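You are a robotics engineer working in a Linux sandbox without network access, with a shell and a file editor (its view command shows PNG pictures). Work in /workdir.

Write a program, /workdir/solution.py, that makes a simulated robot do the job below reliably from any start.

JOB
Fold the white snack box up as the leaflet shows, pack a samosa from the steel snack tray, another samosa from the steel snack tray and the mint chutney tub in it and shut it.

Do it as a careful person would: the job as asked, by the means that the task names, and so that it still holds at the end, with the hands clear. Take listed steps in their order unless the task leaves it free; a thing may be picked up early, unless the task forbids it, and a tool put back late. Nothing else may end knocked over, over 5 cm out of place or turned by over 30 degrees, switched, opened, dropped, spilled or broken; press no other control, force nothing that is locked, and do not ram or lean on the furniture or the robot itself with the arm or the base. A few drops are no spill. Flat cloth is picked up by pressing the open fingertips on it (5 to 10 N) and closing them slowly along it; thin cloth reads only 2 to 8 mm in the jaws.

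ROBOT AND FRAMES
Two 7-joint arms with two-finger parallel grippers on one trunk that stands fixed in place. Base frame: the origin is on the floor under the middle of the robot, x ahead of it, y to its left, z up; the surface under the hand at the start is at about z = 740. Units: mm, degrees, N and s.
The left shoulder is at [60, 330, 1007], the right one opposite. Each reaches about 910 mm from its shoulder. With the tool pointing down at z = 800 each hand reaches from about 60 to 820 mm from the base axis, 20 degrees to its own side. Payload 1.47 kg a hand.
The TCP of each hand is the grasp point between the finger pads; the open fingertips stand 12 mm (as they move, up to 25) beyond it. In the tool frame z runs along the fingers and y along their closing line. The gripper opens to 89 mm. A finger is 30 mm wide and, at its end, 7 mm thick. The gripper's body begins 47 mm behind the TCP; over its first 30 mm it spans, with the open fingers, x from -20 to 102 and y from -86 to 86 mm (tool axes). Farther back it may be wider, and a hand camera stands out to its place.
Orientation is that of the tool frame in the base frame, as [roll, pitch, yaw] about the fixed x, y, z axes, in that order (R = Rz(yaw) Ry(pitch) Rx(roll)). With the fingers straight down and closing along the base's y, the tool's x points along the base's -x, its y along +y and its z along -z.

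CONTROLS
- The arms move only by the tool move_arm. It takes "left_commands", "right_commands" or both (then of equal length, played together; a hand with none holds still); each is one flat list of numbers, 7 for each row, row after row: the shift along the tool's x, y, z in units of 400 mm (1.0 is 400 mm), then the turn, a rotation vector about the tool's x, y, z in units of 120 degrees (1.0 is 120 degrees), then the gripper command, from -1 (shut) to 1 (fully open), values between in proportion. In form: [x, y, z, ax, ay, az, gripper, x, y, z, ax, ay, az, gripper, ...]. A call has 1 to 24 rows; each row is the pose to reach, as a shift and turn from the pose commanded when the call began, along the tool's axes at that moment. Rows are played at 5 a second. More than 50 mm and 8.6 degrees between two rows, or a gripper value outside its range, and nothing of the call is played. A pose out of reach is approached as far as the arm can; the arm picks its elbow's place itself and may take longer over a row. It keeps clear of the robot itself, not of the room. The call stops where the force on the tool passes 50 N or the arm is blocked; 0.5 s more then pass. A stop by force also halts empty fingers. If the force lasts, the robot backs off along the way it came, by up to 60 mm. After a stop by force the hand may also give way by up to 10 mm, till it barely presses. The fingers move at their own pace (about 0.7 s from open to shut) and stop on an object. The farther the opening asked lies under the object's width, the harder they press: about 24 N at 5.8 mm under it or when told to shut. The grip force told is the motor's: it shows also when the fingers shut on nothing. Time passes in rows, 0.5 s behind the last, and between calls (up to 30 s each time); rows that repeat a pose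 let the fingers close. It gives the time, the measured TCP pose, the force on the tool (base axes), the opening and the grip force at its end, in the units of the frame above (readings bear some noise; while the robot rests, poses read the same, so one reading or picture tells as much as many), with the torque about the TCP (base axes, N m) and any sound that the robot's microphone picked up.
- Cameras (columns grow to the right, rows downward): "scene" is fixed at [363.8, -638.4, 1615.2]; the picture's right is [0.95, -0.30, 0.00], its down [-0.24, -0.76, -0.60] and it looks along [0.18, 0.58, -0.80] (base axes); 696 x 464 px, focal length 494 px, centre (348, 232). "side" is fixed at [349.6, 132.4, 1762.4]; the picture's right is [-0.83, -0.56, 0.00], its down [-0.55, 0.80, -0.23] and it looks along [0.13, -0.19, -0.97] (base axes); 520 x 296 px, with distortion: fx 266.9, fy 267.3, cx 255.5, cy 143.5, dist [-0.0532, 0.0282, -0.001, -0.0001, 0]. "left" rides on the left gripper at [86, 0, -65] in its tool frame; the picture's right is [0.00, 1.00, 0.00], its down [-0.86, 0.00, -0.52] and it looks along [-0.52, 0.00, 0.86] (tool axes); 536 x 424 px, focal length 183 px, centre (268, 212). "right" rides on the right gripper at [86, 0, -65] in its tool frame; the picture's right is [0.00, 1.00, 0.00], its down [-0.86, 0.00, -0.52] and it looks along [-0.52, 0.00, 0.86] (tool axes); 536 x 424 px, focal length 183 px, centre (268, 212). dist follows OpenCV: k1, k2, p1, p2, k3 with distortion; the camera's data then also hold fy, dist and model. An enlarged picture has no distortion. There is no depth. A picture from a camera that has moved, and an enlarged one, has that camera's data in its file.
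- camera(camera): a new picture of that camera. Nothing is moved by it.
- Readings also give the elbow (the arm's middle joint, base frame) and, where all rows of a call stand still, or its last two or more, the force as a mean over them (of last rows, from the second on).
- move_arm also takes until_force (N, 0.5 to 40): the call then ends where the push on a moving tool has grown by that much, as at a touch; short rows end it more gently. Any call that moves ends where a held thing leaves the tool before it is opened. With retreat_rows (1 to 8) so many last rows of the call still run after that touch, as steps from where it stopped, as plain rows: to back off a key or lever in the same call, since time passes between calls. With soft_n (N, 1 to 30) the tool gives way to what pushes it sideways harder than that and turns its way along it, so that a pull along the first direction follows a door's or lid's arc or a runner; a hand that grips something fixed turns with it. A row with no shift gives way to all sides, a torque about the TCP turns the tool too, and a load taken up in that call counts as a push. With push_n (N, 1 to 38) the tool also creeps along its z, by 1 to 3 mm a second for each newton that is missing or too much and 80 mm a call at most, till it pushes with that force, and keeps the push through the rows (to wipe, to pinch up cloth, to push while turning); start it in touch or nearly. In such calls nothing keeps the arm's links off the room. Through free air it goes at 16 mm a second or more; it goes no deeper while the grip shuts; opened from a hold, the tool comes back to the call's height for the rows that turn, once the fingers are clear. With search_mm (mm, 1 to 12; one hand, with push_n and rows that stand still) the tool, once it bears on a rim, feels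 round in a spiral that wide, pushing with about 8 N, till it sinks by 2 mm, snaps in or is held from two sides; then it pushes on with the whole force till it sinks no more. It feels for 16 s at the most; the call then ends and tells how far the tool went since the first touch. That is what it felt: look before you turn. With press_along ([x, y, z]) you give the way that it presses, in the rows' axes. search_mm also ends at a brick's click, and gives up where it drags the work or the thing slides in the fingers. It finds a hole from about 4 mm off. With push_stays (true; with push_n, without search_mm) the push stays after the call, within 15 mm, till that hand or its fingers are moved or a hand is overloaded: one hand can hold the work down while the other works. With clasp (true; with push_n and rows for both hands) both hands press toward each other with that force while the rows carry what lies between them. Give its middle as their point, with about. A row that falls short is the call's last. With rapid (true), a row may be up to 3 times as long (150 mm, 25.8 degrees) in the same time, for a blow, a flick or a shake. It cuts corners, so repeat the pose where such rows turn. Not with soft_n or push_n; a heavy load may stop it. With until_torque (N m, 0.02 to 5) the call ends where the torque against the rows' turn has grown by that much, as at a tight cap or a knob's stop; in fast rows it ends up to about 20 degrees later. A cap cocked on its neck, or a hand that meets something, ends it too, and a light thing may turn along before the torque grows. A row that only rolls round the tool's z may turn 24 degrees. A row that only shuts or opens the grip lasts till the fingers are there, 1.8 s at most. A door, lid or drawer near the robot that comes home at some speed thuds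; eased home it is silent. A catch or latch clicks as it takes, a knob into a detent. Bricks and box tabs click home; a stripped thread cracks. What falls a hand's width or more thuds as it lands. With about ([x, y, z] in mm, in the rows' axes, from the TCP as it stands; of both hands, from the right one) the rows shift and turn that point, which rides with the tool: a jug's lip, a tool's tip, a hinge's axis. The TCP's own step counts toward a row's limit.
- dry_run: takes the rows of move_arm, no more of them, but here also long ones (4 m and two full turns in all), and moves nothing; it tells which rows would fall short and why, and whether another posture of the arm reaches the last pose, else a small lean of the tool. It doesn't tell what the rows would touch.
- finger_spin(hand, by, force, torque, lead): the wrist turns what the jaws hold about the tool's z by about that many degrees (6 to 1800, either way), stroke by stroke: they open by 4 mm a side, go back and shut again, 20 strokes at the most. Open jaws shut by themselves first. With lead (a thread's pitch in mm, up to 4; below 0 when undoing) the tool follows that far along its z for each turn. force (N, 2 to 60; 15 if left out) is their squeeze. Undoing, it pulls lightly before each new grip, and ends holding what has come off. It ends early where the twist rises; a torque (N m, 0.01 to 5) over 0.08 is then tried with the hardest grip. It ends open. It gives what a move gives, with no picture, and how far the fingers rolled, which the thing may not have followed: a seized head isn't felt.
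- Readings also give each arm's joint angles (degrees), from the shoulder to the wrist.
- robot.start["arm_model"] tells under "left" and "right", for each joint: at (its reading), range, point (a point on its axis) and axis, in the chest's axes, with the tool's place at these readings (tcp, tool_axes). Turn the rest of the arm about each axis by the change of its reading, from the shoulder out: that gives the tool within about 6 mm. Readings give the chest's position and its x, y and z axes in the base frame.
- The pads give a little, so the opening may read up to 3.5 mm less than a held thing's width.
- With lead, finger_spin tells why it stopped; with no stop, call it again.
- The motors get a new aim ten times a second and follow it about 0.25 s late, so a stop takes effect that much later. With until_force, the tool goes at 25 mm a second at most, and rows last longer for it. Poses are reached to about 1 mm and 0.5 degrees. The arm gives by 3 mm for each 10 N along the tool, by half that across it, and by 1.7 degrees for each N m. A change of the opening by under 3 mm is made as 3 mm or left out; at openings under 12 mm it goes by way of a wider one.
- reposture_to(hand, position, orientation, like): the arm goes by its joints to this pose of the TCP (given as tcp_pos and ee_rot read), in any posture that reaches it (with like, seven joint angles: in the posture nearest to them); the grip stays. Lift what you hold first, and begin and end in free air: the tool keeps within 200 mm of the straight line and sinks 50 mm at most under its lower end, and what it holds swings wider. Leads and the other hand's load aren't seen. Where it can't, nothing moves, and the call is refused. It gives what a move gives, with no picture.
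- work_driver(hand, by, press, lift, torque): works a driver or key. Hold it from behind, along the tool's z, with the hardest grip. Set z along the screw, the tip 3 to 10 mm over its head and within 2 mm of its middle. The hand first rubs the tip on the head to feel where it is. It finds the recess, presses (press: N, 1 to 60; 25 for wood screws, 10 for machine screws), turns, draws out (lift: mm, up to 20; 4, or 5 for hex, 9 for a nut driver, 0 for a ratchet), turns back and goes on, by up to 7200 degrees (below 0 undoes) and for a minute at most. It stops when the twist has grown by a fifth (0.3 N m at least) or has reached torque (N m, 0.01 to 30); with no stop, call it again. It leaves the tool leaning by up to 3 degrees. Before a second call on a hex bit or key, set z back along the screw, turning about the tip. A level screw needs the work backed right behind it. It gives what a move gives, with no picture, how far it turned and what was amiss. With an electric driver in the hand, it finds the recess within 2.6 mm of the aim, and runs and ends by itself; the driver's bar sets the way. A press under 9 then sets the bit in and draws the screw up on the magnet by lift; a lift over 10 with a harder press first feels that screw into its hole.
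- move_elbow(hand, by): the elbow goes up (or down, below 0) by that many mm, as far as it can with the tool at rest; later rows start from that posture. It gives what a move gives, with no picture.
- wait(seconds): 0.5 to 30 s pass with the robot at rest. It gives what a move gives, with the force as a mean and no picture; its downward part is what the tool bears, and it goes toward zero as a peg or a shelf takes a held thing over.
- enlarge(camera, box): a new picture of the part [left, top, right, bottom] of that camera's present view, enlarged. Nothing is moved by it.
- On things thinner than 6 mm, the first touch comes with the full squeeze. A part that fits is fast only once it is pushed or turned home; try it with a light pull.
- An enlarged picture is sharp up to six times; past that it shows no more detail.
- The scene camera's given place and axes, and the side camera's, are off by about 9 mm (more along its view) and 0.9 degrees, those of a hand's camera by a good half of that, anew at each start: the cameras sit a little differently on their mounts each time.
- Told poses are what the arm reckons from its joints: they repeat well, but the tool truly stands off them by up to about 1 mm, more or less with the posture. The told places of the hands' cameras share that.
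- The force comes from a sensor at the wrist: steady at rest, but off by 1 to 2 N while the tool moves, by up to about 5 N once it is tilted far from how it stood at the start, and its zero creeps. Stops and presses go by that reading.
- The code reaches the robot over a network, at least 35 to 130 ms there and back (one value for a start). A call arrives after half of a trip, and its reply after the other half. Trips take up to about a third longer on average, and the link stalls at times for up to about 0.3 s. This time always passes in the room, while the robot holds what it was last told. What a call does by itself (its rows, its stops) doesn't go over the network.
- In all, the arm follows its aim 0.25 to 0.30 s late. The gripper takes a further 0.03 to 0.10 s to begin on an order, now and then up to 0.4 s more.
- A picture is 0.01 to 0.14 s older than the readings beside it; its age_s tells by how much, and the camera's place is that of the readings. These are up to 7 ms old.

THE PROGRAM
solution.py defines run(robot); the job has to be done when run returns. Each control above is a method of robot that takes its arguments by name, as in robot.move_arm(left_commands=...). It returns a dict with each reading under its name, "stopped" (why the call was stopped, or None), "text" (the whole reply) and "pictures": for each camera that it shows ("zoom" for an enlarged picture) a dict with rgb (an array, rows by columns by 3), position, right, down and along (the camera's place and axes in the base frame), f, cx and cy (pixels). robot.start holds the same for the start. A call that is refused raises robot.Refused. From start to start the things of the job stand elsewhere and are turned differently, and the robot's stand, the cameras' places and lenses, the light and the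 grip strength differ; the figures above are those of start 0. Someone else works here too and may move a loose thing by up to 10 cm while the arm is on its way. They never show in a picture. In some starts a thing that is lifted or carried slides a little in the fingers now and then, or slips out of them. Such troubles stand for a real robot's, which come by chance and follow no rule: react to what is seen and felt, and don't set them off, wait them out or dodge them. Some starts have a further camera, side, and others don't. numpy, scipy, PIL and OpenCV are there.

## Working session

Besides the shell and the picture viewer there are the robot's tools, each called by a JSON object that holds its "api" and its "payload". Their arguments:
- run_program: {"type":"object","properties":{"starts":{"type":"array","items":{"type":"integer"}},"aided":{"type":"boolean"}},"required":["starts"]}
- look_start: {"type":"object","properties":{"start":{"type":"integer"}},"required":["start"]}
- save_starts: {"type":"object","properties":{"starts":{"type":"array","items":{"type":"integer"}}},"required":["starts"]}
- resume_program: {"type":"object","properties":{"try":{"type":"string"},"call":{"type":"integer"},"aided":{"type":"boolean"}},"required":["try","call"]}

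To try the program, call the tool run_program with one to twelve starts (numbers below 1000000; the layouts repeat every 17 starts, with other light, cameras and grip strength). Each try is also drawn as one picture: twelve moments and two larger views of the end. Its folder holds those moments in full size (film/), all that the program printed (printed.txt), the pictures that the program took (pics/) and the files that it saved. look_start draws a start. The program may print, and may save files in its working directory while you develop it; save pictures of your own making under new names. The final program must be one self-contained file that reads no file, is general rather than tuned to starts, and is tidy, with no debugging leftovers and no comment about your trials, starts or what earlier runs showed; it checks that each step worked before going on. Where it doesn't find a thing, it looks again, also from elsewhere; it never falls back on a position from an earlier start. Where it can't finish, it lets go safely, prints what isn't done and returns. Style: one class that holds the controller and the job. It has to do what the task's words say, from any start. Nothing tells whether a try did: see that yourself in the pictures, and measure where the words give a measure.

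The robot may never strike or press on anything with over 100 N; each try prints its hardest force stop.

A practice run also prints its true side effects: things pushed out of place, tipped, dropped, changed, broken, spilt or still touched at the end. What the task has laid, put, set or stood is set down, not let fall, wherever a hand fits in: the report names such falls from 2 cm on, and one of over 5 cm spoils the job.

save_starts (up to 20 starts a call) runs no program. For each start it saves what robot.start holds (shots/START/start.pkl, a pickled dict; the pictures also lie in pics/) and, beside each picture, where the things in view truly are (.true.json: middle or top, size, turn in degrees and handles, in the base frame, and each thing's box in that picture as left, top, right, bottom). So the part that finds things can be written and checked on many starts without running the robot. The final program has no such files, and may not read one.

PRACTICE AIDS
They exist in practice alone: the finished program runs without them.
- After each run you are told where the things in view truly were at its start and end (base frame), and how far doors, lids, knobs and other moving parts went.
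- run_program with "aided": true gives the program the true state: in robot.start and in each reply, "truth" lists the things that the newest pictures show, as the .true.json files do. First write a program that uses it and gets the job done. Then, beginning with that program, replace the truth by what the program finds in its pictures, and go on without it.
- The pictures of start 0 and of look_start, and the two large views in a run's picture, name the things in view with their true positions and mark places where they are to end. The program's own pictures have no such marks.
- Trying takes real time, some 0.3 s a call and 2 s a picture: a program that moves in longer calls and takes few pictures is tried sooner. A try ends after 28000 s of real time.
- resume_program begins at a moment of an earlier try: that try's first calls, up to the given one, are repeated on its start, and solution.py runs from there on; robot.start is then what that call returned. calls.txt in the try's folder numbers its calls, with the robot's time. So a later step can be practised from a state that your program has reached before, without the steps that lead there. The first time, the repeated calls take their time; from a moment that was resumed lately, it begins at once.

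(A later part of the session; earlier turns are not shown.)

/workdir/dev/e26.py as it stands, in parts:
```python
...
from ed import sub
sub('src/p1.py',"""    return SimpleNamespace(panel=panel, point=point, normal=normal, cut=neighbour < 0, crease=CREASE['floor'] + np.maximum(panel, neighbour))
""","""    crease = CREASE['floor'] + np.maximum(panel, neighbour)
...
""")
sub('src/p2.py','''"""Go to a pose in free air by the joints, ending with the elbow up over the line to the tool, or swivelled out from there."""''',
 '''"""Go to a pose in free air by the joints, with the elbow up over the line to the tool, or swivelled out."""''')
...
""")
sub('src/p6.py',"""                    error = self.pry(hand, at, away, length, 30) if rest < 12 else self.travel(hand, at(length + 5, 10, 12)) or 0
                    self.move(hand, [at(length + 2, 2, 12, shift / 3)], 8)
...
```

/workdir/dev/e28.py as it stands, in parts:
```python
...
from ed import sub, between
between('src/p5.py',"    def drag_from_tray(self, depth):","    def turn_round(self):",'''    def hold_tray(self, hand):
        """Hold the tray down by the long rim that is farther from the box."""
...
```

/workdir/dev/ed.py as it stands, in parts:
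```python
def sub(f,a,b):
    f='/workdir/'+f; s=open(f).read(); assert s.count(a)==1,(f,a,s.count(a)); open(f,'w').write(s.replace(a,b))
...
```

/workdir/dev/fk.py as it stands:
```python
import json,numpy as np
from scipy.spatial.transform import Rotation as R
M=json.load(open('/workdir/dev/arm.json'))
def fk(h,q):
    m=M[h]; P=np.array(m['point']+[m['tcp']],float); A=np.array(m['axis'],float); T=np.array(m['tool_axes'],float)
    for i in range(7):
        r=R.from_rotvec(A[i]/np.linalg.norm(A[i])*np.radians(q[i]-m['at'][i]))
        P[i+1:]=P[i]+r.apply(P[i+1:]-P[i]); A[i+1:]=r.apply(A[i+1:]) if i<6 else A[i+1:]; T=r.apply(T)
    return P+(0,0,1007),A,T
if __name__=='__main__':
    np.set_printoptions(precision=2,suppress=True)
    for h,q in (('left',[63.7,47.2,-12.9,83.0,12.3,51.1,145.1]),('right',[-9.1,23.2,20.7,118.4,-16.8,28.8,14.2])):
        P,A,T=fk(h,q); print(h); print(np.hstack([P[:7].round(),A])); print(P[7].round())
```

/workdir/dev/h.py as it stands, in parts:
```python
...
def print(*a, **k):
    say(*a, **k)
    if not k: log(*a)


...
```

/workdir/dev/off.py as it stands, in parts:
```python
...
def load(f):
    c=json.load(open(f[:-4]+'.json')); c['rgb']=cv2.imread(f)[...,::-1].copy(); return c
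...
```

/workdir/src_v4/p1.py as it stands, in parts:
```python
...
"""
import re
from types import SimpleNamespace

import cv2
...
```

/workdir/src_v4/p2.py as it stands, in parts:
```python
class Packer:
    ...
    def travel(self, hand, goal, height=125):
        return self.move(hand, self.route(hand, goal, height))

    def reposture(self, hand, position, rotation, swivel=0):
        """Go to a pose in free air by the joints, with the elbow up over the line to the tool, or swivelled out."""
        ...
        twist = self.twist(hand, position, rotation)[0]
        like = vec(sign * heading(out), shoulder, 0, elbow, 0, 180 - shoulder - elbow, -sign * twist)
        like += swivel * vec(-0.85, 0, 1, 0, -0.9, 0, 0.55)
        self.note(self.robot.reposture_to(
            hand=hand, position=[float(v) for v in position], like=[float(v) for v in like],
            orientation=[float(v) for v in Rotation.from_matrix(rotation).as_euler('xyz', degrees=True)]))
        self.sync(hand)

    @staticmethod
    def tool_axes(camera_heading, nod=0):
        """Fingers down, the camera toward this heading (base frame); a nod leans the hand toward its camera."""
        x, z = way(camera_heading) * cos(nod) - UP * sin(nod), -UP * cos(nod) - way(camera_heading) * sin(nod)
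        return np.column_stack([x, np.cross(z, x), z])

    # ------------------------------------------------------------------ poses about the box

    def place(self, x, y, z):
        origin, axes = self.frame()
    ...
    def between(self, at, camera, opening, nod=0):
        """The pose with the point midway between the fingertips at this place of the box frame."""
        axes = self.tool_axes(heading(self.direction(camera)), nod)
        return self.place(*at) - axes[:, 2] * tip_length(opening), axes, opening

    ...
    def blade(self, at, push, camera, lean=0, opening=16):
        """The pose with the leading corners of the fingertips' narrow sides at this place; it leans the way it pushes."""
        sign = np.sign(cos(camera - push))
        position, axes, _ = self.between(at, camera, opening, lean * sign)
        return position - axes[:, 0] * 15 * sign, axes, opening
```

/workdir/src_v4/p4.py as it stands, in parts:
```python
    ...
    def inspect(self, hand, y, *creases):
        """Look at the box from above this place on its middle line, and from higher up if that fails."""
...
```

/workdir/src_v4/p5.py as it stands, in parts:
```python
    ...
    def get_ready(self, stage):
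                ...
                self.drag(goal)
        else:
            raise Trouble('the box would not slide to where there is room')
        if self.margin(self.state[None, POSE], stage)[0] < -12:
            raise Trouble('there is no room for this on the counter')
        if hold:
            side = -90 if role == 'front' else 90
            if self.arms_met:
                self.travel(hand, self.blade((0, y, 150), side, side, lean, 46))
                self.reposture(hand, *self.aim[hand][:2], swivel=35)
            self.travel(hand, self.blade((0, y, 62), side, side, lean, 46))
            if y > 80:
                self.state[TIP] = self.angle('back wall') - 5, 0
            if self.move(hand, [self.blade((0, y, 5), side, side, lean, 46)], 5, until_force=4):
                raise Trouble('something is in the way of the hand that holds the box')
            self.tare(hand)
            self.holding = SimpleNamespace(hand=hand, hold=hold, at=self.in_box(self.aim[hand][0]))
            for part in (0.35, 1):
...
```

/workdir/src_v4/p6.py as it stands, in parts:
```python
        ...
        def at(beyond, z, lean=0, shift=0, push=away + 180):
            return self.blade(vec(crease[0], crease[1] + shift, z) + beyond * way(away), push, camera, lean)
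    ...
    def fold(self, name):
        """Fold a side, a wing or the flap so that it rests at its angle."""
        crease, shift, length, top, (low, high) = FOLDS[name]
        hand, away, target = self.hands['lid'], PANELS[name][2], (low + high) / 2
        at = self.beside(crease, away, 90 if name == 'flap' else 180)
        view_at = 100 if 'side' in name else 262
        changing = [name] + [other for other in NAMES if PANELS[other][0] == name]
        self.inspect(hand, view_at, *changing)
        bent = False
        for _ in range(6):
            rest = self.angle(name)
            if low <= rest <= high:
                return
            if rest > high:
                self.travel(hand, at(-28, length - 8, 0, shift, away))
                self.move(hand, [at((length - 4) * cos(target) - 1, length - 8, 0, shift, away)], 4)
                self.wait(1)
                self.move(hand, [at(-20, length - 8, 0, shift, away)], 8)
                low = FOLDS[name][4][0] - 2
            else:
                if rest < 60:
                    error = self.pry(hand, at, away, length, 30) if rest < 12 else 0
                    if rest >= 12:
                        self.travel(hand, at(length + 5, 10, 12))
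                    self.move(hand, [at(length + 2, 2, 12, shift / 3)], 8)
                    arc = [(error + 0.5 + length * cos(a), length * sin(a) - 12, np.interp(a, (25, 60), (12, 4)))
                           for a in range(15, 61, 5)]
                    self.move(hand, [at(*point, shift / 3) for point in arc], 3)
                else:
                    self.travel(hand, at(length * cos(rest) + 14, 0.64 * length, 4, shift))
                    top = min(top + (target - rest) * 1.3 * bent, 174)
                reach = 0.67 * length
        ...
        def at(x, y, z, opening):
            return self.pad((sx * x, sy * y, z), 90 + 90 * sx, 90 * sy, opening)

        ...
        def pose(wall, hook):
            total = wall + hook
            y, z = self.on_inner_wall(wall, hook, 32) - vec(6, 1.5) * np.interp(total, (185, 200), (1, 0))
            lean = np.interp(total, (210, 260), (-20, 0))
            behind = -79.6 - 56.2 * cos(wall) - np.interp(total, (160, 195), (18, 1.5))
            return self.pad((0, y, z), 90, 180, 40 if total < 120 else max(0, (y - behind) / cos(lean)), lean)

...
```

```bash
cd /workdir; sed -n 18,50p runs/103_start171/trace.txt | cut -c1-330; python3 - <<'E'
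import pickle,sys,numpy as np
sys.path.insert(0,'dev')
from fk import *
np.set_printoptions(precision=0,suppress=True,linewidth=200)
J=pickle.load(open('runs/103_start171/joints.pkl','rb'))
for j in J:
    if 22<=j[0]<=27 or 34<=j[0]<=37:
        print(j[0],j[1],j[2],j[3],j[4])
        for h,q in (('left',j[2]),('right',j[3])):
            P,A,T=fk(h,q); print('  ',h,P[3],P[4],P[6],P[7],T[0].round(2)*100)
E
```

```text
18 33s get_ready>park>hover>settle move_arm | r [ -0.3 340.1 177. ] F[ 0.  -0.1  0.2] w88.8/0 j[-25.  57.] ||  @440,-240,180
19 37s get_ready>inspect>hover>settle move_arm | l [  -2.9 -112.2  157.2] F[-0.2 -0.2  0.1] w88.8/0 j[ 2. 26.] ||  @440,-240,180
20 41s get_ready>inspect>hover>settle move_arm | l [  -1.1 -100.5  137.5] F[-0.   0.2  0.2] w88.8/0 j[-16. 135.] ||  @440,-240,180
21 0s get_ready>inspect>photograph camera
22 47s get_ready>drag>travel move_arm | l [  -2.7 -130.4    4.3] F[-0.2 -0.4 -0.1] w0.0/23 j[-2. 47.] ||  @440,-240,180
23 52s get_ready>drag>travel move_arm | r [  3.2 199.3   4.9] F[-0.1  0.3  0.3] w0.0/22 j[-17. -19.] ||  @440,-240,180
24 53s get_ready>drag move_arm | l [  -3.7 -129.7    1.9] F[ 2.3 -3.2  9.6] w0.0/22 j[-2. 47.] | r [  2.4 199.9   1.7] F[2.4 0.1 8.7] w0.0/22 j[-17. -19.] ||  @441,-241,180
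25 55s get_ready>drag move_arm | l [  -3.6 -130.8    2.2] F[ 0.3 -0.3  0. ] w0.0/23 j[-2. 48.] | r [ -0.4 200.1   2.4] F[0.3 0.2 0.5] w0.0/22 j[-17. -21.] ||  @440,-241,181 STOP stopped in row 4 (right hand): the force on the tool passed its limit at 50 N (the readings are from after the stop); the commanded pose is now the meas
26 56s withdraw move_arm | l [  -2.6 -129.3    4.6] F[-0.2  0.1  0.1] w30.0/0 j[-2. 48.] ||  @440,-241,181
27 57s withdraw>rise>settle move_arm | l [  -3.4 -129.4  166. ] F[-0.3 -0.1  1.1] w30.0/0 j[-1. 48.] ||  @440,-241,181
28 58s withdraw move_arm | r [ -0.7 200.1   3.9] F[0.5 0.  0. ] w30.0/0 j[-17. -21.] ||  @440,-241,181
29 60s withdraw>rise>settle move_arm | r [  0.2 201.1 164.7] F[-0.   0.1 -0.4] w30.0/0 j[-17. -13.] ||  @440,-241,181
30 64s get_ready>park>hover>settle move_arm | r [ -0.8 339.7 178.1] F[ 0.2  0.1 -0.1] w88.8/0 j[-22.  58.] ||  @440,-241,181
31 68s get_ready>inspect>hover>settle move_arm | l [   0.2 -100.5  137.5] F[-0.1 -0.1  0.5] w88.8/0 j[-14. 136.] ||  @440,-241,181
32 0s get_ready>inspect>photograph camera
33 74s get_ready>drag>travel move_arm | l [  -2.2 -130.4    4.7] F[-0.2 -0.1  0.2] w0.0/20 j[-0. 48.] ||  @440,-241,181
34 78s get_ready>drag>travel move_arm | r [  4.5 199.1   4.9] F[-0.2  0.2 -0.1] w0.0/20 j[-14. -20.] ||  @440,-241,181
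35 80s get_ready>drag move_arm | l [  -2.8 -129.8    2. ] F[ 3.  -3.5  9.3] w0.0/22 j[-0. 48.] | r [  3.5 199.8   1.8] F[ 2.  -0.7  8.5] w0.0/22 j[-14. -20.] ||  @440,-241,181
36 82s get_ready>drag move_arm | l [  17.4 -127.7    2.1] F[-3.6 -0.7  7.3] w0.0/22 j[-2. 60.] | r [-32.2 198.    1.8] F[4.5 0.7 9.4] w0.0/22 j[-12. -29.] ||  @440,-243,187
37 83s get_ready>drag>rise>settle move_arm | l [   3.2 -130.2   94.7] F[-0.2 -0.1  0.2] w0.0/20 j[-2. 60.] | r [ -5.2 200.6   1.7] F[3.4 0.6 9.1] w0.0/22 j[-12. -29.] ||  @441,-243,187
38 84s get_ready>drag>rise>settle move_arm | l [  -0.7 -128.9  100.3] F[-0.1  0.   0.4] w0.0/20 j[-2. 61.] | r [ -5.2 200.6   1.7] F[3.5 0.4 9.5] w0.0/23 j[-12. -29.] ||  @441,-243,187
39 86s get_ready>drag>rise>settle move_arm | r [ -4.9 200.3  97.9] F[ 0.1 -0.2  0.1] w0.0/21 j[-13. -25.] ||  @441,-243,187
40 90s get_ready>park>hover>settle move_arm | r [  0.2 339.9 176.9] F[ 0.1 -0.1  0.2] w88.5/0 j[-22.  49.] ||  @441,-243,187
41 93s get_ready>inspect>hover>settle move_arm | l [   0.1 -100.2  137.6] F[-0.2  0.2  0.3] w88.8/0 j[-16. 145.] ||  @441,-243,187
42 0s get_ready>inspect>photograph camera
43 100s get_ready>drag>travel move_arm | l [  -1.4 -128.5    5. ] F[-0.4  0.3  0.5] w0.0/20 j[-2. 56.] ||  @441,-243,187
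44 104s get_ready>drag>travel move_arm | r [ -1.5 201.    5.6] F[0.  0.  0.1] w0.0/22 j[-11. -26.] ||  @441,-243,187
45 106s get_ready>drag move_arm | l [  -1.5 -127.7    1.9] F[ 0.9 -2.7  9. ] w0.0/22 j[-2. 56.] | r [ -1.8 201.5   1.8] F[ 1.6 -0.8  8.5] w0.0/22 j[-11. -26.] ||  @442,-243,187
46 107s get_ready>drag move_arm | l [   6.3 -137.2    2. ] F[-2.2  2.2  8.2] w0.0/22 j[-2. 56.] | r [  4.8 191.7   1.8] F[-2.3  2.9  8.5] w0.0/22 j[-11. -24.] ||  @434,-236,187
47 109s get_ready>drag>rise>settle move_arm | l [   1.5 -131.7   94.4] F[-0.4 -0.1  0.3] w0.0/21 j[-1. 56.] | r [ -2.1 200.2   1.8] F[-1.6  2.6  9.4] w0.0/22 j[-11. -24.] ||  @434,-235,187
48 110s get_ready>drag>rise>settle move_arm | l [  -0.7 -128.3  100.6] F[-0.2  0.2  0.4] w0.0/21 j[-1. 56.] | r [ -2.1 200.2   1.8] F[-1.4  2.9  8.7] w0.0/22 j[-11. -24.] ||  @434,-235,187
49 112s get_ready>drag>rise>settle move_arm | r [  1.4 198.4  95.2] F[0.  0.2 0.1] w0.0/22 j[-12. -20.] ||  @434,-235,187
50 112s get_ready>drag>rise>settle move_arm | r [ -2.8 201.3 101.3] F[0.  0.2 0.2] w0.0/23 j[-12. -20.] ||  @434,-235,187
22 get_ready>drag>travel [50.4, 36.4, -1.6, 100.4, 0.9, 43.3, 47.2] [-8.7, -0.6, -24.8, 124.1, -0.1, 56.6, 56.7] []
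   left [ 199.  164. 1212.] [ 392.  -53. 1015.] [ 443. -110.  918.] [ 443. -109.  768.] [100.  -2.   0.]
   right [ 101. -359. 1300.] [ 375. -539. 1176.] [ 438. -581. 1079.] [ 438. -580.  929.] [  -0. -100.   -0.]
23 get_ready>drag>travel [50.4, 36.3, -1.6, 100.4, 0.9, 43.2, 47.2] [1.7, 8.7, -17.2, 145.6, 5.8, 26.0, -18.7] []
   left [ 199.  165. 1212.] [ 392.  -53. 1016.] [ 443. -110.  919.] [ 444. -110.  769.] [100.  -2.   1.]
   right [ 154. -343. 1289.] [ 363. -413. 1016.] [ 435. -439.  919.] [ 435. -440.  769.] [100.  -3.   0.]
24 get_ready>drag [50.3, 36.8, -1.5, 100.1, 0.9, 42.9, 47.1] [1.5, 9.5, -16.9, 145.4, 6.4, 25.3, -19.3] []
   left [ 200.  164. 1210.] [ 393.  -54. 1013.] [ 444. -111.  916.] [ 444. -111.  767.] [100.  -2.   1.]
   right [ 158. -343. 1288.] [ 365. -412. 1012.] [ 436. -440.  916.] [ 437. -440.  766.] [100.  -3.   1.]
25 get_ready>drag [50.2, 36.6, -1.6, 100.5, 1.4, 42.7, 48.0] [1.3, 9.9, -16.6, 144.6, 6.5, 26.1, -20.8] []
   left [ 200.  164. 1211.] [ 393.  -52. 1013.] [ 444. -109.  916.] [ 444. -109.  766.] [100.   0.   0.]
   right [ 160. -343. 1287.] [ 369. -413. 1013.] [ 439. -440.  916.] [ 439. -440.  766.] [100.  -0.  -0.]
26 withdraw [50.3, 36.3, -1.5, 100.4, 1.4, 43.1, 48.1] [1.2, 9.9, -16.6, 144.6, 6.6, 26.0, -20.8] []
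   left [ 199.  165. 1212.] [ 392.  -53. 1016.] [ 443. -110.  919.] [ 443. -111.  770.] [100.   0.   0.]
   right [ 160. -343. 1287.] [ 368. -413. 1013.] [ 439. -441.  916.] [ 440. -440.  766.] [100.  -1.   0.]
27 withdraw>rise>settle [50.0, 23.4, -1.3, 92.2, 0.6, 64.1, 48.5] [1.2, 9.9, -16.6, 144.6, 6.5, 26.0, -20.8] []
   left [ 167.  205. 1255.] [ 393.  -52. 1177.] [ 443. -110. 1080.] [ 444. -110.  931.] [100.  -0.   0.]
   right [ 160. -343. 1287.] [ 368. -413. 1013.] [ 439. -441.  916.] [ 440. -440.  766.] [100.  -0.   0.]
34 get_ready>drag>travel [49.5, 36.3, -0.4, 100.5, 0.1, 43.3, 48.3] [-1.4, 8.8, -14.4, 145.3, 5.3, 26.1, -19.7] []
   left [ 200.  166. 1212.] [ 391.  -53. 1016.] [ 441. -111.  918.] [ 441. -110.  769.] [100.  -1.   0.]
   right [ 155. -345. 1289.] [ 364. -415. 1016.] [ 436. -441.  919.] [ 436. -441.  769.] [100.  -1.   0.]
35 get_ready>drag [49.5, 36.8, -0.4, 100.2, 0.1, 43.1, 48.2] [-1.5, 9.6, -14.2, 145.1, 5.8, 25.4, -20.1] []
   left [ 202.  165. 1210.] [ 392.  -54. 1013.] [ 442. -111.  915.] [ 442. -111.  766.] [100.  -2.   0.]
   right [ 159. -345. 1287.] [ 366. -415. 1012.] [ 437. -441.  916.] [ 438. -441.  766.] [100.  -1.   1.]
36 get_ready>drag [53.0, 34.7, -2.4, 103.9, 1.8, 41.2, 59.9] [-2.6, 14.4, -11.6, 137.7, 5.8, 28.3, -28.9] []
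   left [ 188.  164. 1218.] [ 371.  -55. 1013.] [ 421. -113.  916.] [ 421. -113.  766.] [98. 18.  0.]
   right [ 182. -346. 1278.] [ 402. -414. 1013.] [ 474. -439.  916.] [ 474. -439.  766.] [98. 17. -0.]
37 get_ready>drag>rise>settle [53.1, 25.5, -2.2, 101.3, 1.2, 53.5, 60.3] [-2.6, 14.5, -11.5, 137.7, 5.7, 28.2, -28.8] []
   left [ 166.  192. 1249.] [ 369.  -56. 1106.] [ 417. -114. 1008.] [ 416. -113.  859.] [99. 17. -0.]
   right [ 183. -346. 1278.] [ 402. -413. 1012.] [ 474. -438.  915.] [ 474. -439.  766.] [98. 17. -0.]
```

```bash
cd /workdir; cat > dev/clr.py <<'E'
import pickle,sys,glob,numpy as np
sys.path.insert(0,'/workdir/dev')
from fk import *
np.set_printoptions(precision=0,suppress=True,linewidth=200)
def pts(h,q):
    P,A,T=fk(h,q); z=T[2]
    fore=np.linspace(P[3],P[4],12)
    top=P[6]-z*97
    wrist=np.linspace(top,P[6]+z*20,6)
    link=np.linspace(P[4],top,4)
    return {'fore':fore,'wrist':wrist,'link':link},P
def clear(qL,qR):
    a,PL=pts('left',qL); b,PR=pts('right',qR)
    return min((np.linalg.norm(u[:,None]-v,axis=2).min(),k,l) for k,u in a.items() for l,v in b.items())
if __name__=='__main__':
  for d in sorted(glob.glob('/workdir/runs/'+sys.argv[1])):
    J=pickle.load(open(d+'/joints.pkl','rb')); best={}
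    for j in J:
        c=clear(j[2],j[3]); key=('>'.join(j[1].split('>')[:3]),c[1],c[2])
        if c[0]<best.get(key,(999,))[0]: best[key]=(c[0],j[0],j[2][2],j[3][2],j[5])
    print(d.split('/')[-1],int(d.split('start')[1])%17)
    for k,v in sorted(best.items(),key=lambda kv:kv[1][0])[:int(sys.argv[2])]: print('   %.0f'%v[0],k,'call',v[1],'j3',v[2],v[3],v[4])
E
python3 dev/clr.py '103_*' 6; ls runs/101_start205 runs/102_start205 | grep -v '^v' | head -40; cat runs/102_start205/printed.txt | cut -c1-400 | head -40
```

```text
103_start171 1
   95 ('fold>pry>press', 'link', 'fore') call 79 j3 -11.8 17.2 [ 438. -236.  188.]
   95 ('fold>pry', 'link', 'fore') call 80 j3 -11.7 18.4 [ 438. -236.  188.]
   95 ('fold>pry>travel', 'link', 'fore') call 77 j3 -11.9 17.7 [ 438. -236.  188.]
   99 ('fold>pry>settle', 'link', 'fore') call 91 j3 -11.6 22.3 [ 438. -236.  188.]
   110 ('fold', 'link', 'fore') call 93 j3 -11.6 21.3 [ 438. -236.  188.]
   116 ('turn_ear', 'link', 'fore') call 151 j3 -10.4 27.6 [ 433. -233.  187.]
103_start175 5
   93 ('fold>pry', 'link', 'fore') call 124 j3 0.1 12.4 [508. -98. 554.]
   96 ('fold>pry>settle', 'link', 'fore') call 135 j3 0.2 12.6 [508. -98. 554.]
   97 ('fold>pry>press', 'link', 'fore') call 130 j3 0.1 11.1 [508. -98. 554.]
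   97 ('fold>pry>travel', 'link', 'fore') call 120 j3 -0.2 11.3 [508. -98. 554.]
   108 ('fold', 'link', 'fore') call 136 j3 0.2 12.4 [508. -98. 554.]
   121 ('turn_ear', 'wrist', 'fore') call 195 j3 0.7 4.1 [502. -94. 553.]
103_start177 7
   100 ('fold>pry', 'link', 'fore') call 60 j3 -8.4 8.2 [ 404. -186.  183.]
   104 ('fold>pry>press', 'link', 'fore') call 58 j3 -8.5 6.6 [ 404. -186.  183.]
   105 ('fold>pry>settle', 'link', 'fore') call 62 j3 -8.4 6.8 [ 404. -186.  183.]
   105 ('fold>pry>travel', 'link', 'fore') call 56 j3 -8.5 7.1 [ 404. -186.  183.]
   116 ('fold', 'link', 'fore') call 72 j3 -8.4 11.1 [ 404. -186.  183.]
   123 ('fold>wait', 'link', 'link') call 81 j3 -8.2 11.6 [ 404. -186.  183.]
103_start181 11
   95 ('fold>pry', 'link', 'fore') call 96 j3 -4.6 12.7 [ 427. -221.  181.]
   99 ('fold>pry>press', 'link', 'fore') call 86 j3 -4.7 10.3 [ 427. -221.  181.]
   99 ('fold>pry>settle', 'link', 'fore') call 98 j3 -4.6 11.4 [ 427. -221.  181.]
   100 ('fold>pry>travel', 'link', 'fore') call 84 j3 -4.7 10.9 [ 427. -221.  181.]
   110 ('fold', 'link', 'fore') call 99 j3 -4.6 11.2 [ 427. -221.  181.]
   118 ('fold>wait', 'link', 'link') call 109 j3 -4.5 15.8 [ 427. -221.  181.]
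103_start182 12
   105 ('fold>pry', 'link', 'link') call 69 j3 -14.6 8.2 [ 474. -131.  178.]
   110 ('fold>pry>press', 'link', 'link') call 59 j3 -14.7 7.7 [ 474. -131.  178.]
   111 ('fold>pry>settle', 'link', 'link') call 71 j3 -14.6 7.4 [ 474. -131.  178.]
   112 ('fold>pry>travel', 'link', 'link') call 57 j3 -14.8 8.3 [ 474. -131.  178.]
   113 ('fold>pry>press', 'fore', 'link') call 41 j3 -14.6 3.8 [ 471. -131.  177.]
   115 ('fold>pry', 'link', 'fore') call 62 j3 -14.7 8.9 [ 474. -131.  178.]
103_start184 14
   110 ('fold>pry', 'link', 'link') call 68 j3 -15.1 13.1 [ 470. -113.  182.]
   113 ('fold>pry>press', 'link', 'link') call 67 j3 -15.1 12.5 [ 470. -113.  182.]
   116 ('fold>pry>settle', 'link', 'link') call 77 j3 -15.0 12.7 [ 470. -113.  182.]
   118 ('fold>pry>travel', 'link', 'link') call 65 j3 -15.1 12.8 [ 470. -113.  182.]
   120 ('fold>travel', 'wrist', 'wrist') call 92 j3 -14.9 13.7 [ 468. -113.  182.]
   122 ('fold', 'wrist', 'wrist') call 95 j3 -14.9 15.9 [ 468. -113.  182.]
103_start186 16
   106 ('fold>pry', 'link', 'link') call 60 j3 -11.4 9.3 [ 441. -173.  178.]
   111 ('fold>pry>press', 'link', 'link') call 66 j3 -11.4 7.0 [ 441. -173.  178.]
   111 ('fold>pry>settle', 'link', 'fore') call 62 j3 -11.4 8.1 [ 441. -173.  178.]
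   112 ('fold>pry', 'link', 'fore') call 69 j3 -11.4 9.3 [ 441. -173.  178.]
   113 ('fold>pry>travel', 'link', 'fore') call 56 j3 -11.6 8.3 [ 441. -173.  178.]
   117 ('fold>travel', 'link', 'wrist') call 85 j3 -11.3 8.4 [ 439. -174.  178.]
103_start188 1
   93 ('fold>pry>press', 'link', 'fore') call 68 j3 -13.3 19.4 [ 442. -245.  189.]
   94 ('fold>pry', 'link', 'fore') call 67 j3 -13.3 19.6 [ 442. -245.  189.]
   94 ('fold>pry>travel', 'link', 'fore') call 66 j3 -13.4 20.0 [ 442. -245.  189.]
   98 ('fold>pry>settle', 'link', 'fore') call 72 j3 -13.2 24.7 [ 442. -245.  189.]
   112 ('fold', 'link', 'fore') call 73 j3 -13.2 25.6 [ 442. -245.  189.]
   115 ('turn_ear', 'wrist', 'fore') call 129 j3 -12.4 31.5 [ 438. -240.  188.]
runs/101_start205:
calls.txt
ck_back_ears.pkl
ck_sides.pkl
film
film.png
log.txt
pics
printed.txt
solution.py
trace.txt

runs/102_start205:
calls.txt
film
film.png
printed.txt
solution.py
time: 157.9
left_tcp_pos: [434.3, -186.1, 765.6]
left_ee_rot: [-179.9, 0.1, 98.0]
left_force: [-1.0, 0.9, 2.5]
left_torque: [0.06, -0.08, 0.01]
left_grip_width: 45.5
left_grip_force: 0.1
left_joint angles: [63.7, 47.2, -12.9, 83.0, 12.3, 51.1, 145.1]
left_elbow: [180.9, 111.0, 1168.0]
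right_tcp_pos: [608.8, -222.1, 818.2]
right_ee_rot: [-179.9, -11.8, 8.9]
right_force: [-0.3, 0.0, 0.2]
right_torque: [0.01, -0.04, -0.01]
right_grip_width: 16.1
right_grip_force: 0.0
right_joint angles: [-9.1, 23.2, 20.7, 118.4, -16.8, 28.8, 14.2]
right_elbow: [221.9, -337.0, 1257.1]
right joints allow a turn about the tool's z of: [0.0, -220.0]
the right wrist leant on something, up to 24 N
chest position: [-0.1, -0.1, 1007.0]
chest axes: [[1.0, 0.0, 0.0], [0.0, 1.0, 0.0], [0.0, 0.0, 1.0]]
stops so far: 1
stopped in row 17 (right hand): the arm was blocked; the commanded pose is now the measured one
```

```bash
cd /workdir; cat > dev/sw.py <<'E'
import pickle,sys,glob,numpy as np
sys.path.insert(0,'/workdir/dev')
from clr import *
from scipy.optimize import least_squares
def swivel(h,q,j3):
    P0,_,T0=fk(h,q); q=np.array(q,float); idx=[0,1,3,4,5,6]
    for a in np.linspace(q[2],j3,4)[1:]:
        q[2]=a
        def f(x):
            r=q.copy(); r[idx]=x; P,_,T=fk(h,r); return np.concatenate([P[7]-P0[7],200*(T-T0).ravel()])
        q[idx]=least_squares(f,q[idx]).x
    return q
if __name__=='__main__':
  for d,call in (('103_start188',68),('103_start175',124),('103_start184',68),('103_start182',41),('103_start188',129)):
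    J={j[0]:j for j in pickle.load(open(f'runs/{d}/joints.pkl','rb'))}; j=J[call]
    print(d,call,j[1],j[2],j[3])
    Ls=[swivel('left',j[2],a) for a in (-30,-15,0,15)]
    for b in (0,15,30,45,60):
        r=swivel('right',j[3],b); print('  right j3',b,np.array([clear(l,r)[0] for l in Ls]),r,fk('right',r)[0][3])
E
python3 dev/sw.py
```

```text
103_start188 68 fold>pry>press [64.1, 47.7, -13.3, 82.6, 12.8, 51.0, 145.1] [-9.4, 28.7, 19.4, 120.7, -24.8, 20.9, 20.2]
  right j3 0 [69. 69. 69. 69.] [ 11.  27.   0. 122.  -1.  19.   3.] [ 236. -296. 1245.]
  right j3 15 [88. 88. 88. 88.] [ -5.  28.  15. 121. -20.  20.  16.] [ 243. -332. 1242.]
  right j3 30 [106. 106. 106. 106.] [-20.  31.  30. 120. -37.  24.  29.] [ 249. -371. 1233.]
  right j3 45 [117. 117. 117. 117.] [-34.  38.  45. 118. -53.  31.  39.] [ 255. -415. 1215.]
  right j3 60 [121. 121. 121. 121.] [-45.  49.  60. 116. -69.  42.  46.] [ 260. -467. 1180.]
103_start175 124 fold>pry [40.4, 35.3, 0.1, 103.1, 0.6, 41.8, 142.9] [13.9, 39.7, 12.4, 94.5, -16.2, 36.1, 20.8]
  right j3 0 [83. 83. 83. 83.] [24. 39.  0. 95. -3. 35. 13.] [ 265. -237. 1202.]
  right j3 15 [96. 96. 96. 96.] [ 12.  40.  15.  94. -19.  37.  22.] [ 280. -270. 1199.]
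  right j3 30 [105. 105. 105. 105.] [ -0.  44.  30.  93. -34.  40.  31.] [ 295. -305. 1188.]
  right j3 45 [111. 111. 111. 111.] [-11.  50.  45.  92. -49.  47.  39.] [ 311. -340. 1167.]
  right j3 60 [114. 114. 114. 114.] [-19.  59.  60.  90. -65.  56.  45.] [ 326. -374. 1134.]
103_start184 68 fold>pry [57.1, 34.6, -15.1, 106.0, 13.3, 41.2, 126.3] [9.7, 34.1, 13.1, 106.6, -22.1, 30.3, 35.4]
  right j3 0 [102. 102. 102. 102.] [ 22.  33.   0. 107.  -9.  29.  26.] [ 249. -254. 1223.]
  right j3 15 [111. 111. 111. 111.] [  8.  34.  15. 106. -24.  31.  37.] [ 263. -288. 1220.]
  right j3 30 [116. 116. 116. 116.] [ -5.  38.  30. 105. -39.  35.  46.] [ 277. -324. 1210.]
  right j3 45 [119. 119. 119. 119.] [-17.  44.  45. 104. -53.  42.  54.] [ 292. -362. 1191.]
  right j3 60 [119. 119. 119. 119.] [-27.  54.  60. 102. -68.  52.  60.] [ 307. -404. 1156.]
103_start182 41 fold>pry>press [56.7, 38.2, -14.6, 99.6, 14.0, 44.6, 122.1] [31.6, 3.3, 3.8, 150.6, 12.4, 36.5, 27.5]
  right j3 0 [102. 113. 121. 127.] [ 35.   3.   0. 151.  13.  37.  27.] [ 116. -290. 1297.]
  right j3 15 [102. 113. 121. 127.] [ 20.   3.  15. 151.  11.  36.  28.] [ 119. -294. 1296.]
  right j3 30 [102. 113. 121. 127.] [  5.   4.  30. 151.  10.  36.  30.] [ 122. -298. 1296.]
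  right j3 45 [102. 113. 121. 127.] [-10.   5.  45. 151.   7.  36.  31.] [ 126. -304. 1296.]
  right j3 60 [102. 113. 121. 127.] [-26.   7.  60. 151.   3.  36.  35.] [ 134. -315. 1295.]
103_start188 129 turn_ear [72.0, 38.2, -12.4, 93.1, 9.5, 50.0, 154.6] [-28.4, 10.8, 31.5, 145.9, -13.3, 25.4, 96.6]
  right j3 0 [101. 101. 101. 101.] [  5.   9.   0. 146.  -0.  25.  87.] [ 158. -322. 1288.]
  right j3 15 [107. 107. 107. 107.] [-11.   9.  15. 146.  -6.  25.  91.] [ 159. -335. 1288.]
  right j3 30 [114. 114. 114. 114.] [-27.  11.  30. 146. -13.  25.  96.] [ 160. -351. 1287.]
  right j3 45 [123. 123. 123. 123.] [-43.  13.  45. 145. -22.  27. 103.] [ 161. -374. 1284.]
  right j3 60 [132. 132. 132. 132.] [-59.  20.  60. 144. -36.  30. 113.] [ 163. -415. 1273.]
```

```bash
cd /workdir; python3 - <<'E'
import pickle,glob,numpy as np,re
np.set_printoptions(precision=0,suppress=True,linewidth=200)
for d in sorted(glob.glob('runs/103_*')):
    J=pickle.load(open(d+'/joints.pkl','rb'))
    st=[(int(m.group(2)),m.group(1)) for m in re.finditer(r'== (.*?) call (\d+)',open(d+'/log.txt').read())]+[(9999,'')]
    print(d)
    out=[]
    for (a,n),(b,_) in zip(st,st[1:]):
        R=np.array([j[3] for j in J if a<j[0]<=b]); L=np.array([j[2] for j in J if a<j[0]<=b])
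        out.append(f'{n}: R3 {R[:,2].min():.0f}..{R[:,2].max():.0f} R7 {R[:,6].min():.0f}..{R[:,6].max():.0f} L3 {L[:,2].min():.0f}..{L[:,2].max():.0f} L7 {L[:,6].min():.0f}..{L[:,6].max():.0f}')
    if d.endswith(('188','175','184')): print('  '+'\n  '.join(out))
E
```

```text
runs/103_start171
runs/103_start175
  sides: R3 -30..24 R7 -144..140 L3 -0..0 L7 -0..144
  back ears: R3 1..6 R7 89..102 L3 0..0 L7 143..143
  front ears: R3 3..5 R7 94..100 L3 -4..1 L7 128..152
  front wall: R3 4..4 R7 100..100 L3 -38..9 L7 12..144
  back wall: R3 -12..6 R7 43..99 L3 -37..2 L7 7..138
  flap: R3 -14..-5 R7 64..79 L3 -30..-18 L7 132..143
  far wing: R3 -8..8 R7 -10..73 L3 -18..-18 L7 132..132
  near wing: R3 -8..-5 R7 -18..73 L3 -18..-18 L7 132..132
  packing: R3 -9..-6 R7 65..73 L3 -40..-10 L7 -86..137
  lid: R3 -9..10 R7 39..96 L3 -35..-13 L7 -3..136
runs/103_start177
runs/103_start181
runs/103_start182
runs/103_start184
  sides: R3 -12..18 R7 -8..115 L3 -19..13 L7 -86..130
  back ears: R3 6..17 R7 100..114 L3 -15..-15 L7 126..126
  front ears: R3 11..14 R7 103..116 L3 -22..-13 L7 113..138
  front wall: R3 12..12 R7 115..115 L3 -65..-4 L7 1..130
  back wall: R3 -12..14 R7 42..112 L3 -65..-17 L7 -7..126
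  flap: R3 -9..0 R7 72..94 L3 -46..-29 L7 116..135
  far wing: R3 -2..5 R7 -3..82 L3 -29..-29 L7 117..117
  near wing: R3 -12..1 R7 -7..82 L3 -29..-29 L7 117..117
  packing: R3 -5..1 R7 72..82 L3 -55..-27 L7 -58..125
  lid: R3 -9..14 R7 35..108 L3 -61..-34 L7 -8..118
runs/103_start186
runs/103_start188
  sides: R3 -29..32 R7 -32..82 L3 -17..21 L7 -84..146
  back ears: R3 23..33 R7 60..98 L3 -13..-13 L7 145..145
  front ears: R3 31..36 R7 74..97 L3 -19..-12 L7 133..155
  front wall: R3 15..35 R7 -23..137 L3 -49..15 L7 -3..145
  back wall: R3 -4..36 R7 46..129 L3 -46..6 L7 -6..114
  flap: R3 9..26 R7 79..121 L3 -20..-7 L7 12..121
  far wing: R3 15..28 R7 21..99 L3 -11..-11 L7 102..102
  near wing: R3 13..28 R7 14..99 L3 -11..-11 L7 102..102
  packing: R3 18..27 R7 87..99 L3 -24..5 L7 -10..107
  lid: R3 2..31 R7 40..132 L3 -14..5 L7 2..100
```

```bash
cd /workdir; python3 - <<'E'
import sys; sys.path.insert(0,'dev')
from ed import *
sub('src/p1.py',"import re\nfrom types","import re\nfrom contextlib import suppress\nfrom types")
sub('src/p2.py',"""    @staticmethod
    def tool_axes(""","""    def spread_elbow(self, hand, swivel):
        \"\"\"Swivel the elbow out where that is possible, so that the forearm keeps off the other arm.\"\"\"
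        with suppress(self.robot.Refused):
            self.reposture(hand, *self.aim[hand][:2], swivel)

    @staticmethod
    def tool_axes(""") if False else None
E
grep -n "def tool_axes" src/*.py; grep -n "^import\|^from" src/*.py | head -20
```

```text
src/p2.py:164:    def tool_axes(camera_heading, nod=0):
src/p1.py:7:import re
src/p1.py:8:from contextlib import suppress
src/p1.py:9:from types import SimpleNamespace
src/p1.py:11:import cv2
src/p1.py:12:import numpy as np
src/p1.py:13:from scipy import ndimage
src/p1.py:14:from scipy.optimize import least_squares
src/p1.py:15:from scipy.spatial.transform import Rotation
```

```bash
cd /workdir; python3 - <<'E'
import sys; sys.path.insert(0,'dev')
from ed import *
sub('src/p2.py',"""    @staticmethod
    def tool_axes(""","""    def spread_elbow(self, hand, swivel):
        \"\"\"Swivel the elbow out where that is possible, so that the forearm keeps off the other arm.\"\"\"
        with suppress(self.robot.Refused):
            self.reposture(hand, *self.aim[hand][:2], swivel)

    @staticmethod
    def tool_axes(""")
sub('src/p5.py',"self.reposture(hand, *self.aim[hand][:2], swivel=35)","self.spread_elbow(hand, 35)")
sub('src/p6.py',"""        self.inspect(hand, view_at, *changing)
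        bent = False
""","""        self.inspect(hand, view_at, *changing)
        if name == 'far side':
            self.spread_elbow(hand, 45)
        bent = False
""")
E
python3 dev/mk3.py from=103_start171:sides stop=front_ears
```

```text
resume 103_start171 call 17
```

{"api": "resume_program", "payload": {"try": "103_start171", "call": 17, "aided": true}}

```text
start 171: the program ran to its end; ended at 259 s after 98 calls; force stops 0; side effects: snack box is still touched; picture: runs/104_start171/film.png
truly, at the start (base frame, mm): white snack box middle [440.0, -240.0, 741.0], turned 180.0 degrees; samosa middle [380.0, 48.0, 754.0], turned -49.0 degrees; white snack box inside top [440.0, -242.0, 742.0], turned 180.0 degrees; samosa middle [447.0, 98.0, 754.0], turned 1.0 degrees; mint chutney tub middle [524.0, 142.0, 756.0], turned -57.0 degrees; steel snack tray middle [449.0, 92.0, 746.0], turned -57.0 degrees; white snack box left back ear middle [563.0, -347.0, 741.0], turned to 0.0 degrees (shut 90.0, open 0.0); white snack box inner wall middle [440.0, -72.0, 741.0], turned to -0.0 degrees (shut 90.0, open 0.0); white snack box left side middle [564.0, -241.0, 741.0], turned to 0.0 degrees (shut 90.0, open 0.0); white snack box left lid wing middle [554.0, -456.0, 741.0], turned to 0.0 degrees (shut 90.0, open 0.0); white snack box wall top middle [440.0, -102.0, 741.0], turned to -0.0 degrees (shut 90.0, open 0.0); white snack box back wall middle [440.0, -348.0, 741.0], turned to -0.0 degrees (shut 90.0, open 0.0); white snack box front wall middle [440.0, -133.0, 741.0], turned to -0.0 degrees (shut 90.0, open 0.0); white snack box lid middle [439.0, -452.0, 741.0], turned to 0.0 degrees (shut 90.0, open 0.0); snack box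 leaflet middle [818.0, -240.0, 873.0], turned -77.0 degrees; white snack box left front ear middle [564.0, -134.0, 741.0], turned to -0.0 degrees (shut 90.0, open 0.0)
truly, at the end (base frame, mm): white snack box middle [443.0, -245.0, 741.0], turned -171.0 degrees; samosa middle [380.0, 48.0, 754.0], turned -49.0 degrees; white snack box inside top [443.0, -246.0, 742.0], turned -171.0 degrees; samosa middle [447.0, 98.0, 754.0], turned 1.0 degrees; mint chutney tub middle [524.0, 142.0, 756.0], turned -57.0 degrees; white snack box front wall middle [426.0, -138.0, 741.0], turned to 0.0 degrees (shut 90.0, open 0.0); white snack box wall top middle [421.0, -108.0, 741.0], turned to 0.5 degrees (shut 90.0, open 0.0); white snack box left side middle [537.0, -230.0, 769.0], turned to 91.4 degrees (shut 90.0, open 0.0); white snack box right side middle [347.0, -259.0, 769.0], turned to 88.5 degrees (shut 90.0, open 0.0); white snack box inner wall middle [417.0, -79.0, 741.0], turned to -0.0 degrees (shut 90.0, open 0.0); white snack box left front ear middle [532.0, -125.0, 769.0], turned to -23.4 degrees (shut 90.0, open 0.0); white snack box right front ear middle [320.0, -158.0, 768.0], turned to -22.9 degrees (shut 90.0, open 0.0); white snack box right back ear middle [388.0, -331.0, 770.0], turned to 90.4 degrees (shut 90.0, open 0.0); white snack box left back ear middle [520.0, -311.0, 768.0], turned to 90.0 degrees (shut 90.0, open 0.0); white snack box back wall middle [459.0, -351.0, 741.0], turned to 0.0 degrees (shut 90.0, open 0.0); white snack box lid middle [475.0, -454.0, 741.0], turned to -0.0 degrees (shut 90.0, open 0.0)
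truly, parts that move: white snack box left back ear turns from 90 (shut) to 0 (open) degrees: 0 at the start, -51.9 to 156.6 on the way, 90 at the end; white snack box inner wall turns from 90 (shut) to 0 (open) degrees: -0 at the start, -0 to -0 on the way, -0 at the end; white snack box left side turns from 90 (shut) to 0 (open) degrees: 0 at the start, 0 to 156 on the way, 91.4 at the end; white snack box left lid wing turns from 90 (shut) to 0 (open) degrees: 0 at the start, 0 to 0.2 on the way, 0.2 at the end; white snack box wall top turns from 90 (shut) to 0 (open) degrees: -0 at the start, -0 to 0.6 on the way, 0.5 at the end; white snack box back wall turns from 90 (shut) to 0 (open) degrees: -0 at the start, -0 to 0.1 on the way, 0 at the end; white snack box front wall turns from 90 (shut) to 0 (open) degrees: -0 at the start, -0.1 to -0 on the way, 0 at the end; white snack box lid turns from 90 (shut) to 0 (open) degrees: 0 at the start, -0.1 to 0 on the way, -0 at the end
```

```bash
cd /workdir; cut -c1-200 runs/104_start171/log.txt; python3 dev/clr.py '104_*' 5; grep -n "reposture\|spread" runs/104_start171/trace.txt | cut -c1-250;  sed -n 5,9p runs/104_start171/trace.txt | cut -c1-250
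```

```text
== sides call 17 t 28 ||  @440,-240,180
  #21 39s 1.00 [ 0.2  0.4 -0.3]
  move by [0. 0. 8.] [ 18.  18.   0.  -9.  83. -51. -51. -51. -18.  46.]
  #32 65s 1.00 [ 0.2  0.3 -0.2]
  move by [0. 0. 4.] [ 19.  19.   0. -11.  84. -53. -53. -53. -18.  38.]
  #43 92s 1.00 [-0.4  0.3 -0.1]
  #49 106s 1.00 [ 0.5 -0.2 -0.1] NS:0(-0) NBE:0(+0) NFE:0(+1)
  #64 145s 0.97 [-0.2  0.2 -0.3] NS:90(+0) NBE:-23(-0) NFE:-23(+1)
  #66 148s 0.98 [-0.4  0.3 -0.3] FS:0(+0) FBE:0(-0) FFE:0(+0)
  #89 199s 0.92 [-0.1  0.  -0.2] FS:92(+0) FBE:-23(-0) FFE:-24(+4)
  #95 213s 0.91 [ 0.2  0.2 -0.2] FS:89(+1) FBE:-23(-1) FFE:-24(+2)
== back ears call 95 t 213 || NS:90 NBE:-23 NFE:-23 FS:89 FBE:-23 FFE:-24 @443,-244,189
  #97 216s 0.93 [-0.1 -0.  -0.1] FBE:-23(+0)
  #105 236s 0.92 [ 0.2 -0.3 -0.3] FBE:90(+1)
  #107 239s 0.92 [ 0.4 -0.5 -0.3] NBE:-23(-1)
  #115 259s 0.92 [-0.1  1.2 -0.4] NBE:90(+0)
== front ears call 115 t 259 || NS:88 NBE:90 NFE:-23 FS:91 FBE:90 FFE:-23 @443,-245,189
104_start171 1
   94 ('fold>pry>press', 'link', 'fore') call 70 j3 -13.8 22.2 [ 446. -243.  190.]
   95 ('fold>pry', 'link', 'fore') call 71 j3 -13.6 25.1 [ 446. -243.  190.]
   96 ('fold>pry>travel', 'link', 'fore') call 68 j3 -13.8 22.7 [ 446. -243.  190.]
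   98 ('fold>pry>settle', 'link', 'fore') call 75 j3 -13.6 27.1 [ 446. -243.  190.]
   109 ('fold', 'link', 'fore') call 76 j3 -13.6 26.3 [ 446. -243.  190.]
50:67 151s fold>spread_elbow>reposture reposture_to | l [ -0.6 -55.4   1.9] F[-1.5 -1.  23.3] w48.0/5 j[-14. 146.] | r [  0.8 100.  137.9] F[ 0.3 -0.1  0.2] w88.5/0 j[ 1. 79.] || NS:90 NBE:-23 NFE:-23 @446,-243,190
22 45s get_ready>drag>travel move_arm | l [  -2.9 -130.     4.7] F[-0.3 -0.3  0.2] w0.0/23 j[-2. 47.] ||  @440,-240,180
23 49s get_ready>drag>travel move_arm | r [  4.3 200.3   4.8] F[0.1 0.1 0.2] w0.0/23 j[-17. -19.] ||  @440,-240,180
24 51s get_ready>drag move_arm | l [  -3.6 -129.4    2.1] F[ 2.6 -3.9  8.8] w0.0/22 j[-1. 47.] | r [  3.9 200.5   1.8] F[ 3.  -0.4  9.2] w0.0/22 j[-17. -20.] ||  @440,-241,180
25 53s get_ready>drag move_arm | l [  16.9 -127.8    2.2] F[-4.1 -1.5  8.5] w0.0/22 j[-3. 58.] | r [-32.9 197.1   1.7] F[3.4 2.1 8.7] w0.0/22 j[-14. -29.] ||  @440,-241,186
26 54s get_ready>drag>rise>settle move_arm | l [   3.5 -130.2   93.9] F[-0.1 -0.2  0.1] w0.0/23 j[-3. 59.] | r [ -5.4 199.7   1.6] F[3.4 1.1 9.1] w0.0/22 j[-14. -29.] ||  @440,-241,186
```

```bash
cd /workdir; python3 - <<'E'
import pickle,sys,numpy as np
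sys.path.insert(0,'dev')
from fk import *
np.set_printoptions(precision=0,suppress=True,linewidth=200)
J=pickle.load(open('runs/104_start171/joints.pkl','rb'))
for j in J:
    if 62<=j[0]<=69: print(j[0],j[1],j[3],j[4],fk('right',j[3])[0][3])
E
grep -l "get_ready>reposture" runs/*/trace.txt | head; grep -h "get_ready>reposture" runs/*/trace.txt | cut -c1-200 | head
```

```text
62 fold [16.6, -28.1, -14.5, 166.4, -10.0, 45.1, 2.5] [] [ -26. -369. 1289.]
63 fold>inspect>hover>settle [3.9, -7.5, -5.4, 138.8, -1.2, 48.6, 80.4] [] [  74. -334. 1304.]
65 fold>inspect>hover>settle [4.0, -6.8, -5.5, 138.0, -1.1, 48.7, 79.8] [] [  77. -334. 1304.]
67 fold>spread_elbow>reposture [-2.9, -6.9, 1.3, 138.1, -0.1, 48.7, 79.0] [] [  77. -330. 1304.]
68 fold>pry>travel [-11.9, 30.5, 22.7, 117.7, -27.0, 24.0, 20.8] [] [ 251. -349. 1235.]
69 fold>pry [-11.6, 31.0, 22.4, 117.6, -27.2, 23.7, 20.9] [] [ 253. -349. 1233.]
runs/095_start140/trace.txt
runs/095_start146/trace.txt
34 74s get_ready>reposture reposture_to | l [ -0.3 -55.4 150. ] F[ 0.2  0.3 -0.1] w45.5/0 j[ 39. 156.] ||  @410,-180,182
120 267s get_ready>reposture reposture_to | r [ -0.2  54.8 150.2] F[ 0.8  0.7 -0.1] w45.5/0 j[14. 99.] || NS:89 NBE:89 NFE:-26 FS:90 FBE:89 FFE:-24 @411,-179,182
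212 474s get_ready>reposture reposture_to | l [  0.7 166.1 155.3] F[0.1 0.1 0.2] w45.8/0 j[ 27. 157.] || front:90 top:88 inn:92 back:33 flap:1 NS:89 NBE:89 NFE:90 FS:91 FBE:89 FFE:90 @409,-177,182
44 98s get_ready>reposture reposture_to | l [  0.2 -54.6 150.4] F[-0.2  0.5 -0.1] w46.1/0 j[ 47. 141.] ||  @428,-69,180
130 285s get_ready>reposture reposture_to | r [  0.1  55.  149.8] F[1.1 0.2 0. ] w46.1/0 j[  3. 119.] || NS:90 NBE:89 NFE:-21 FS:90 FBE:88 FFE:-20 @428,-68,180
221 485s get_ready>reposture reposture_to | l [ -0.7 165.9 155.2] F[-0.3 -0.2  1.2] w45.4/0 j[ 44. 155.] || front:90 top:89 inn:91 back:32 flap:1 NS:90 NBE:89 NFE:90 FS:90 FBE:88 FFE:90 @428,-68,180
```

```bash
cd /workdir; python3 - <<'E'
import sys; sys.path.insert(0,'dev')
from ed import *
between('src/p2.py',"    def spread_elbow(","    @staticmethod",'''    def spread_elbow(self, hand, pose, swivel):
        """Go to a pose in free air and swivel the elbow out there, if it can, so that the forearm keeps off the other arm."""
        self.travel(hand, pose)
        with suppress(self.robot.Refused):
            self.reposture(hand, *pose[:2], swivel)

''')
sub('src/p5.py',"""                self.travel(hand, self.blade((0, y, 150), side, side, lean, 46))
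                self.spread_elbow(hand, 35)""","""                self.spread_elbow(hand, self.blade((0, y, 150), side, side, lean, 46), 35)""")
sub('src/p6.py',"""        if name == 'far side':
            self.spread_elbow(hand, 45)
""","")
sub('src/p6.py',"""                if rest < 60:
""","""                if rest < 60:
                    if name == 'far side':
                        self.spread_elbow(hand, at(length + 5, 150, 12), 45)
""")
E
python3 dev/mk3.py
```

```text
(no output)
```

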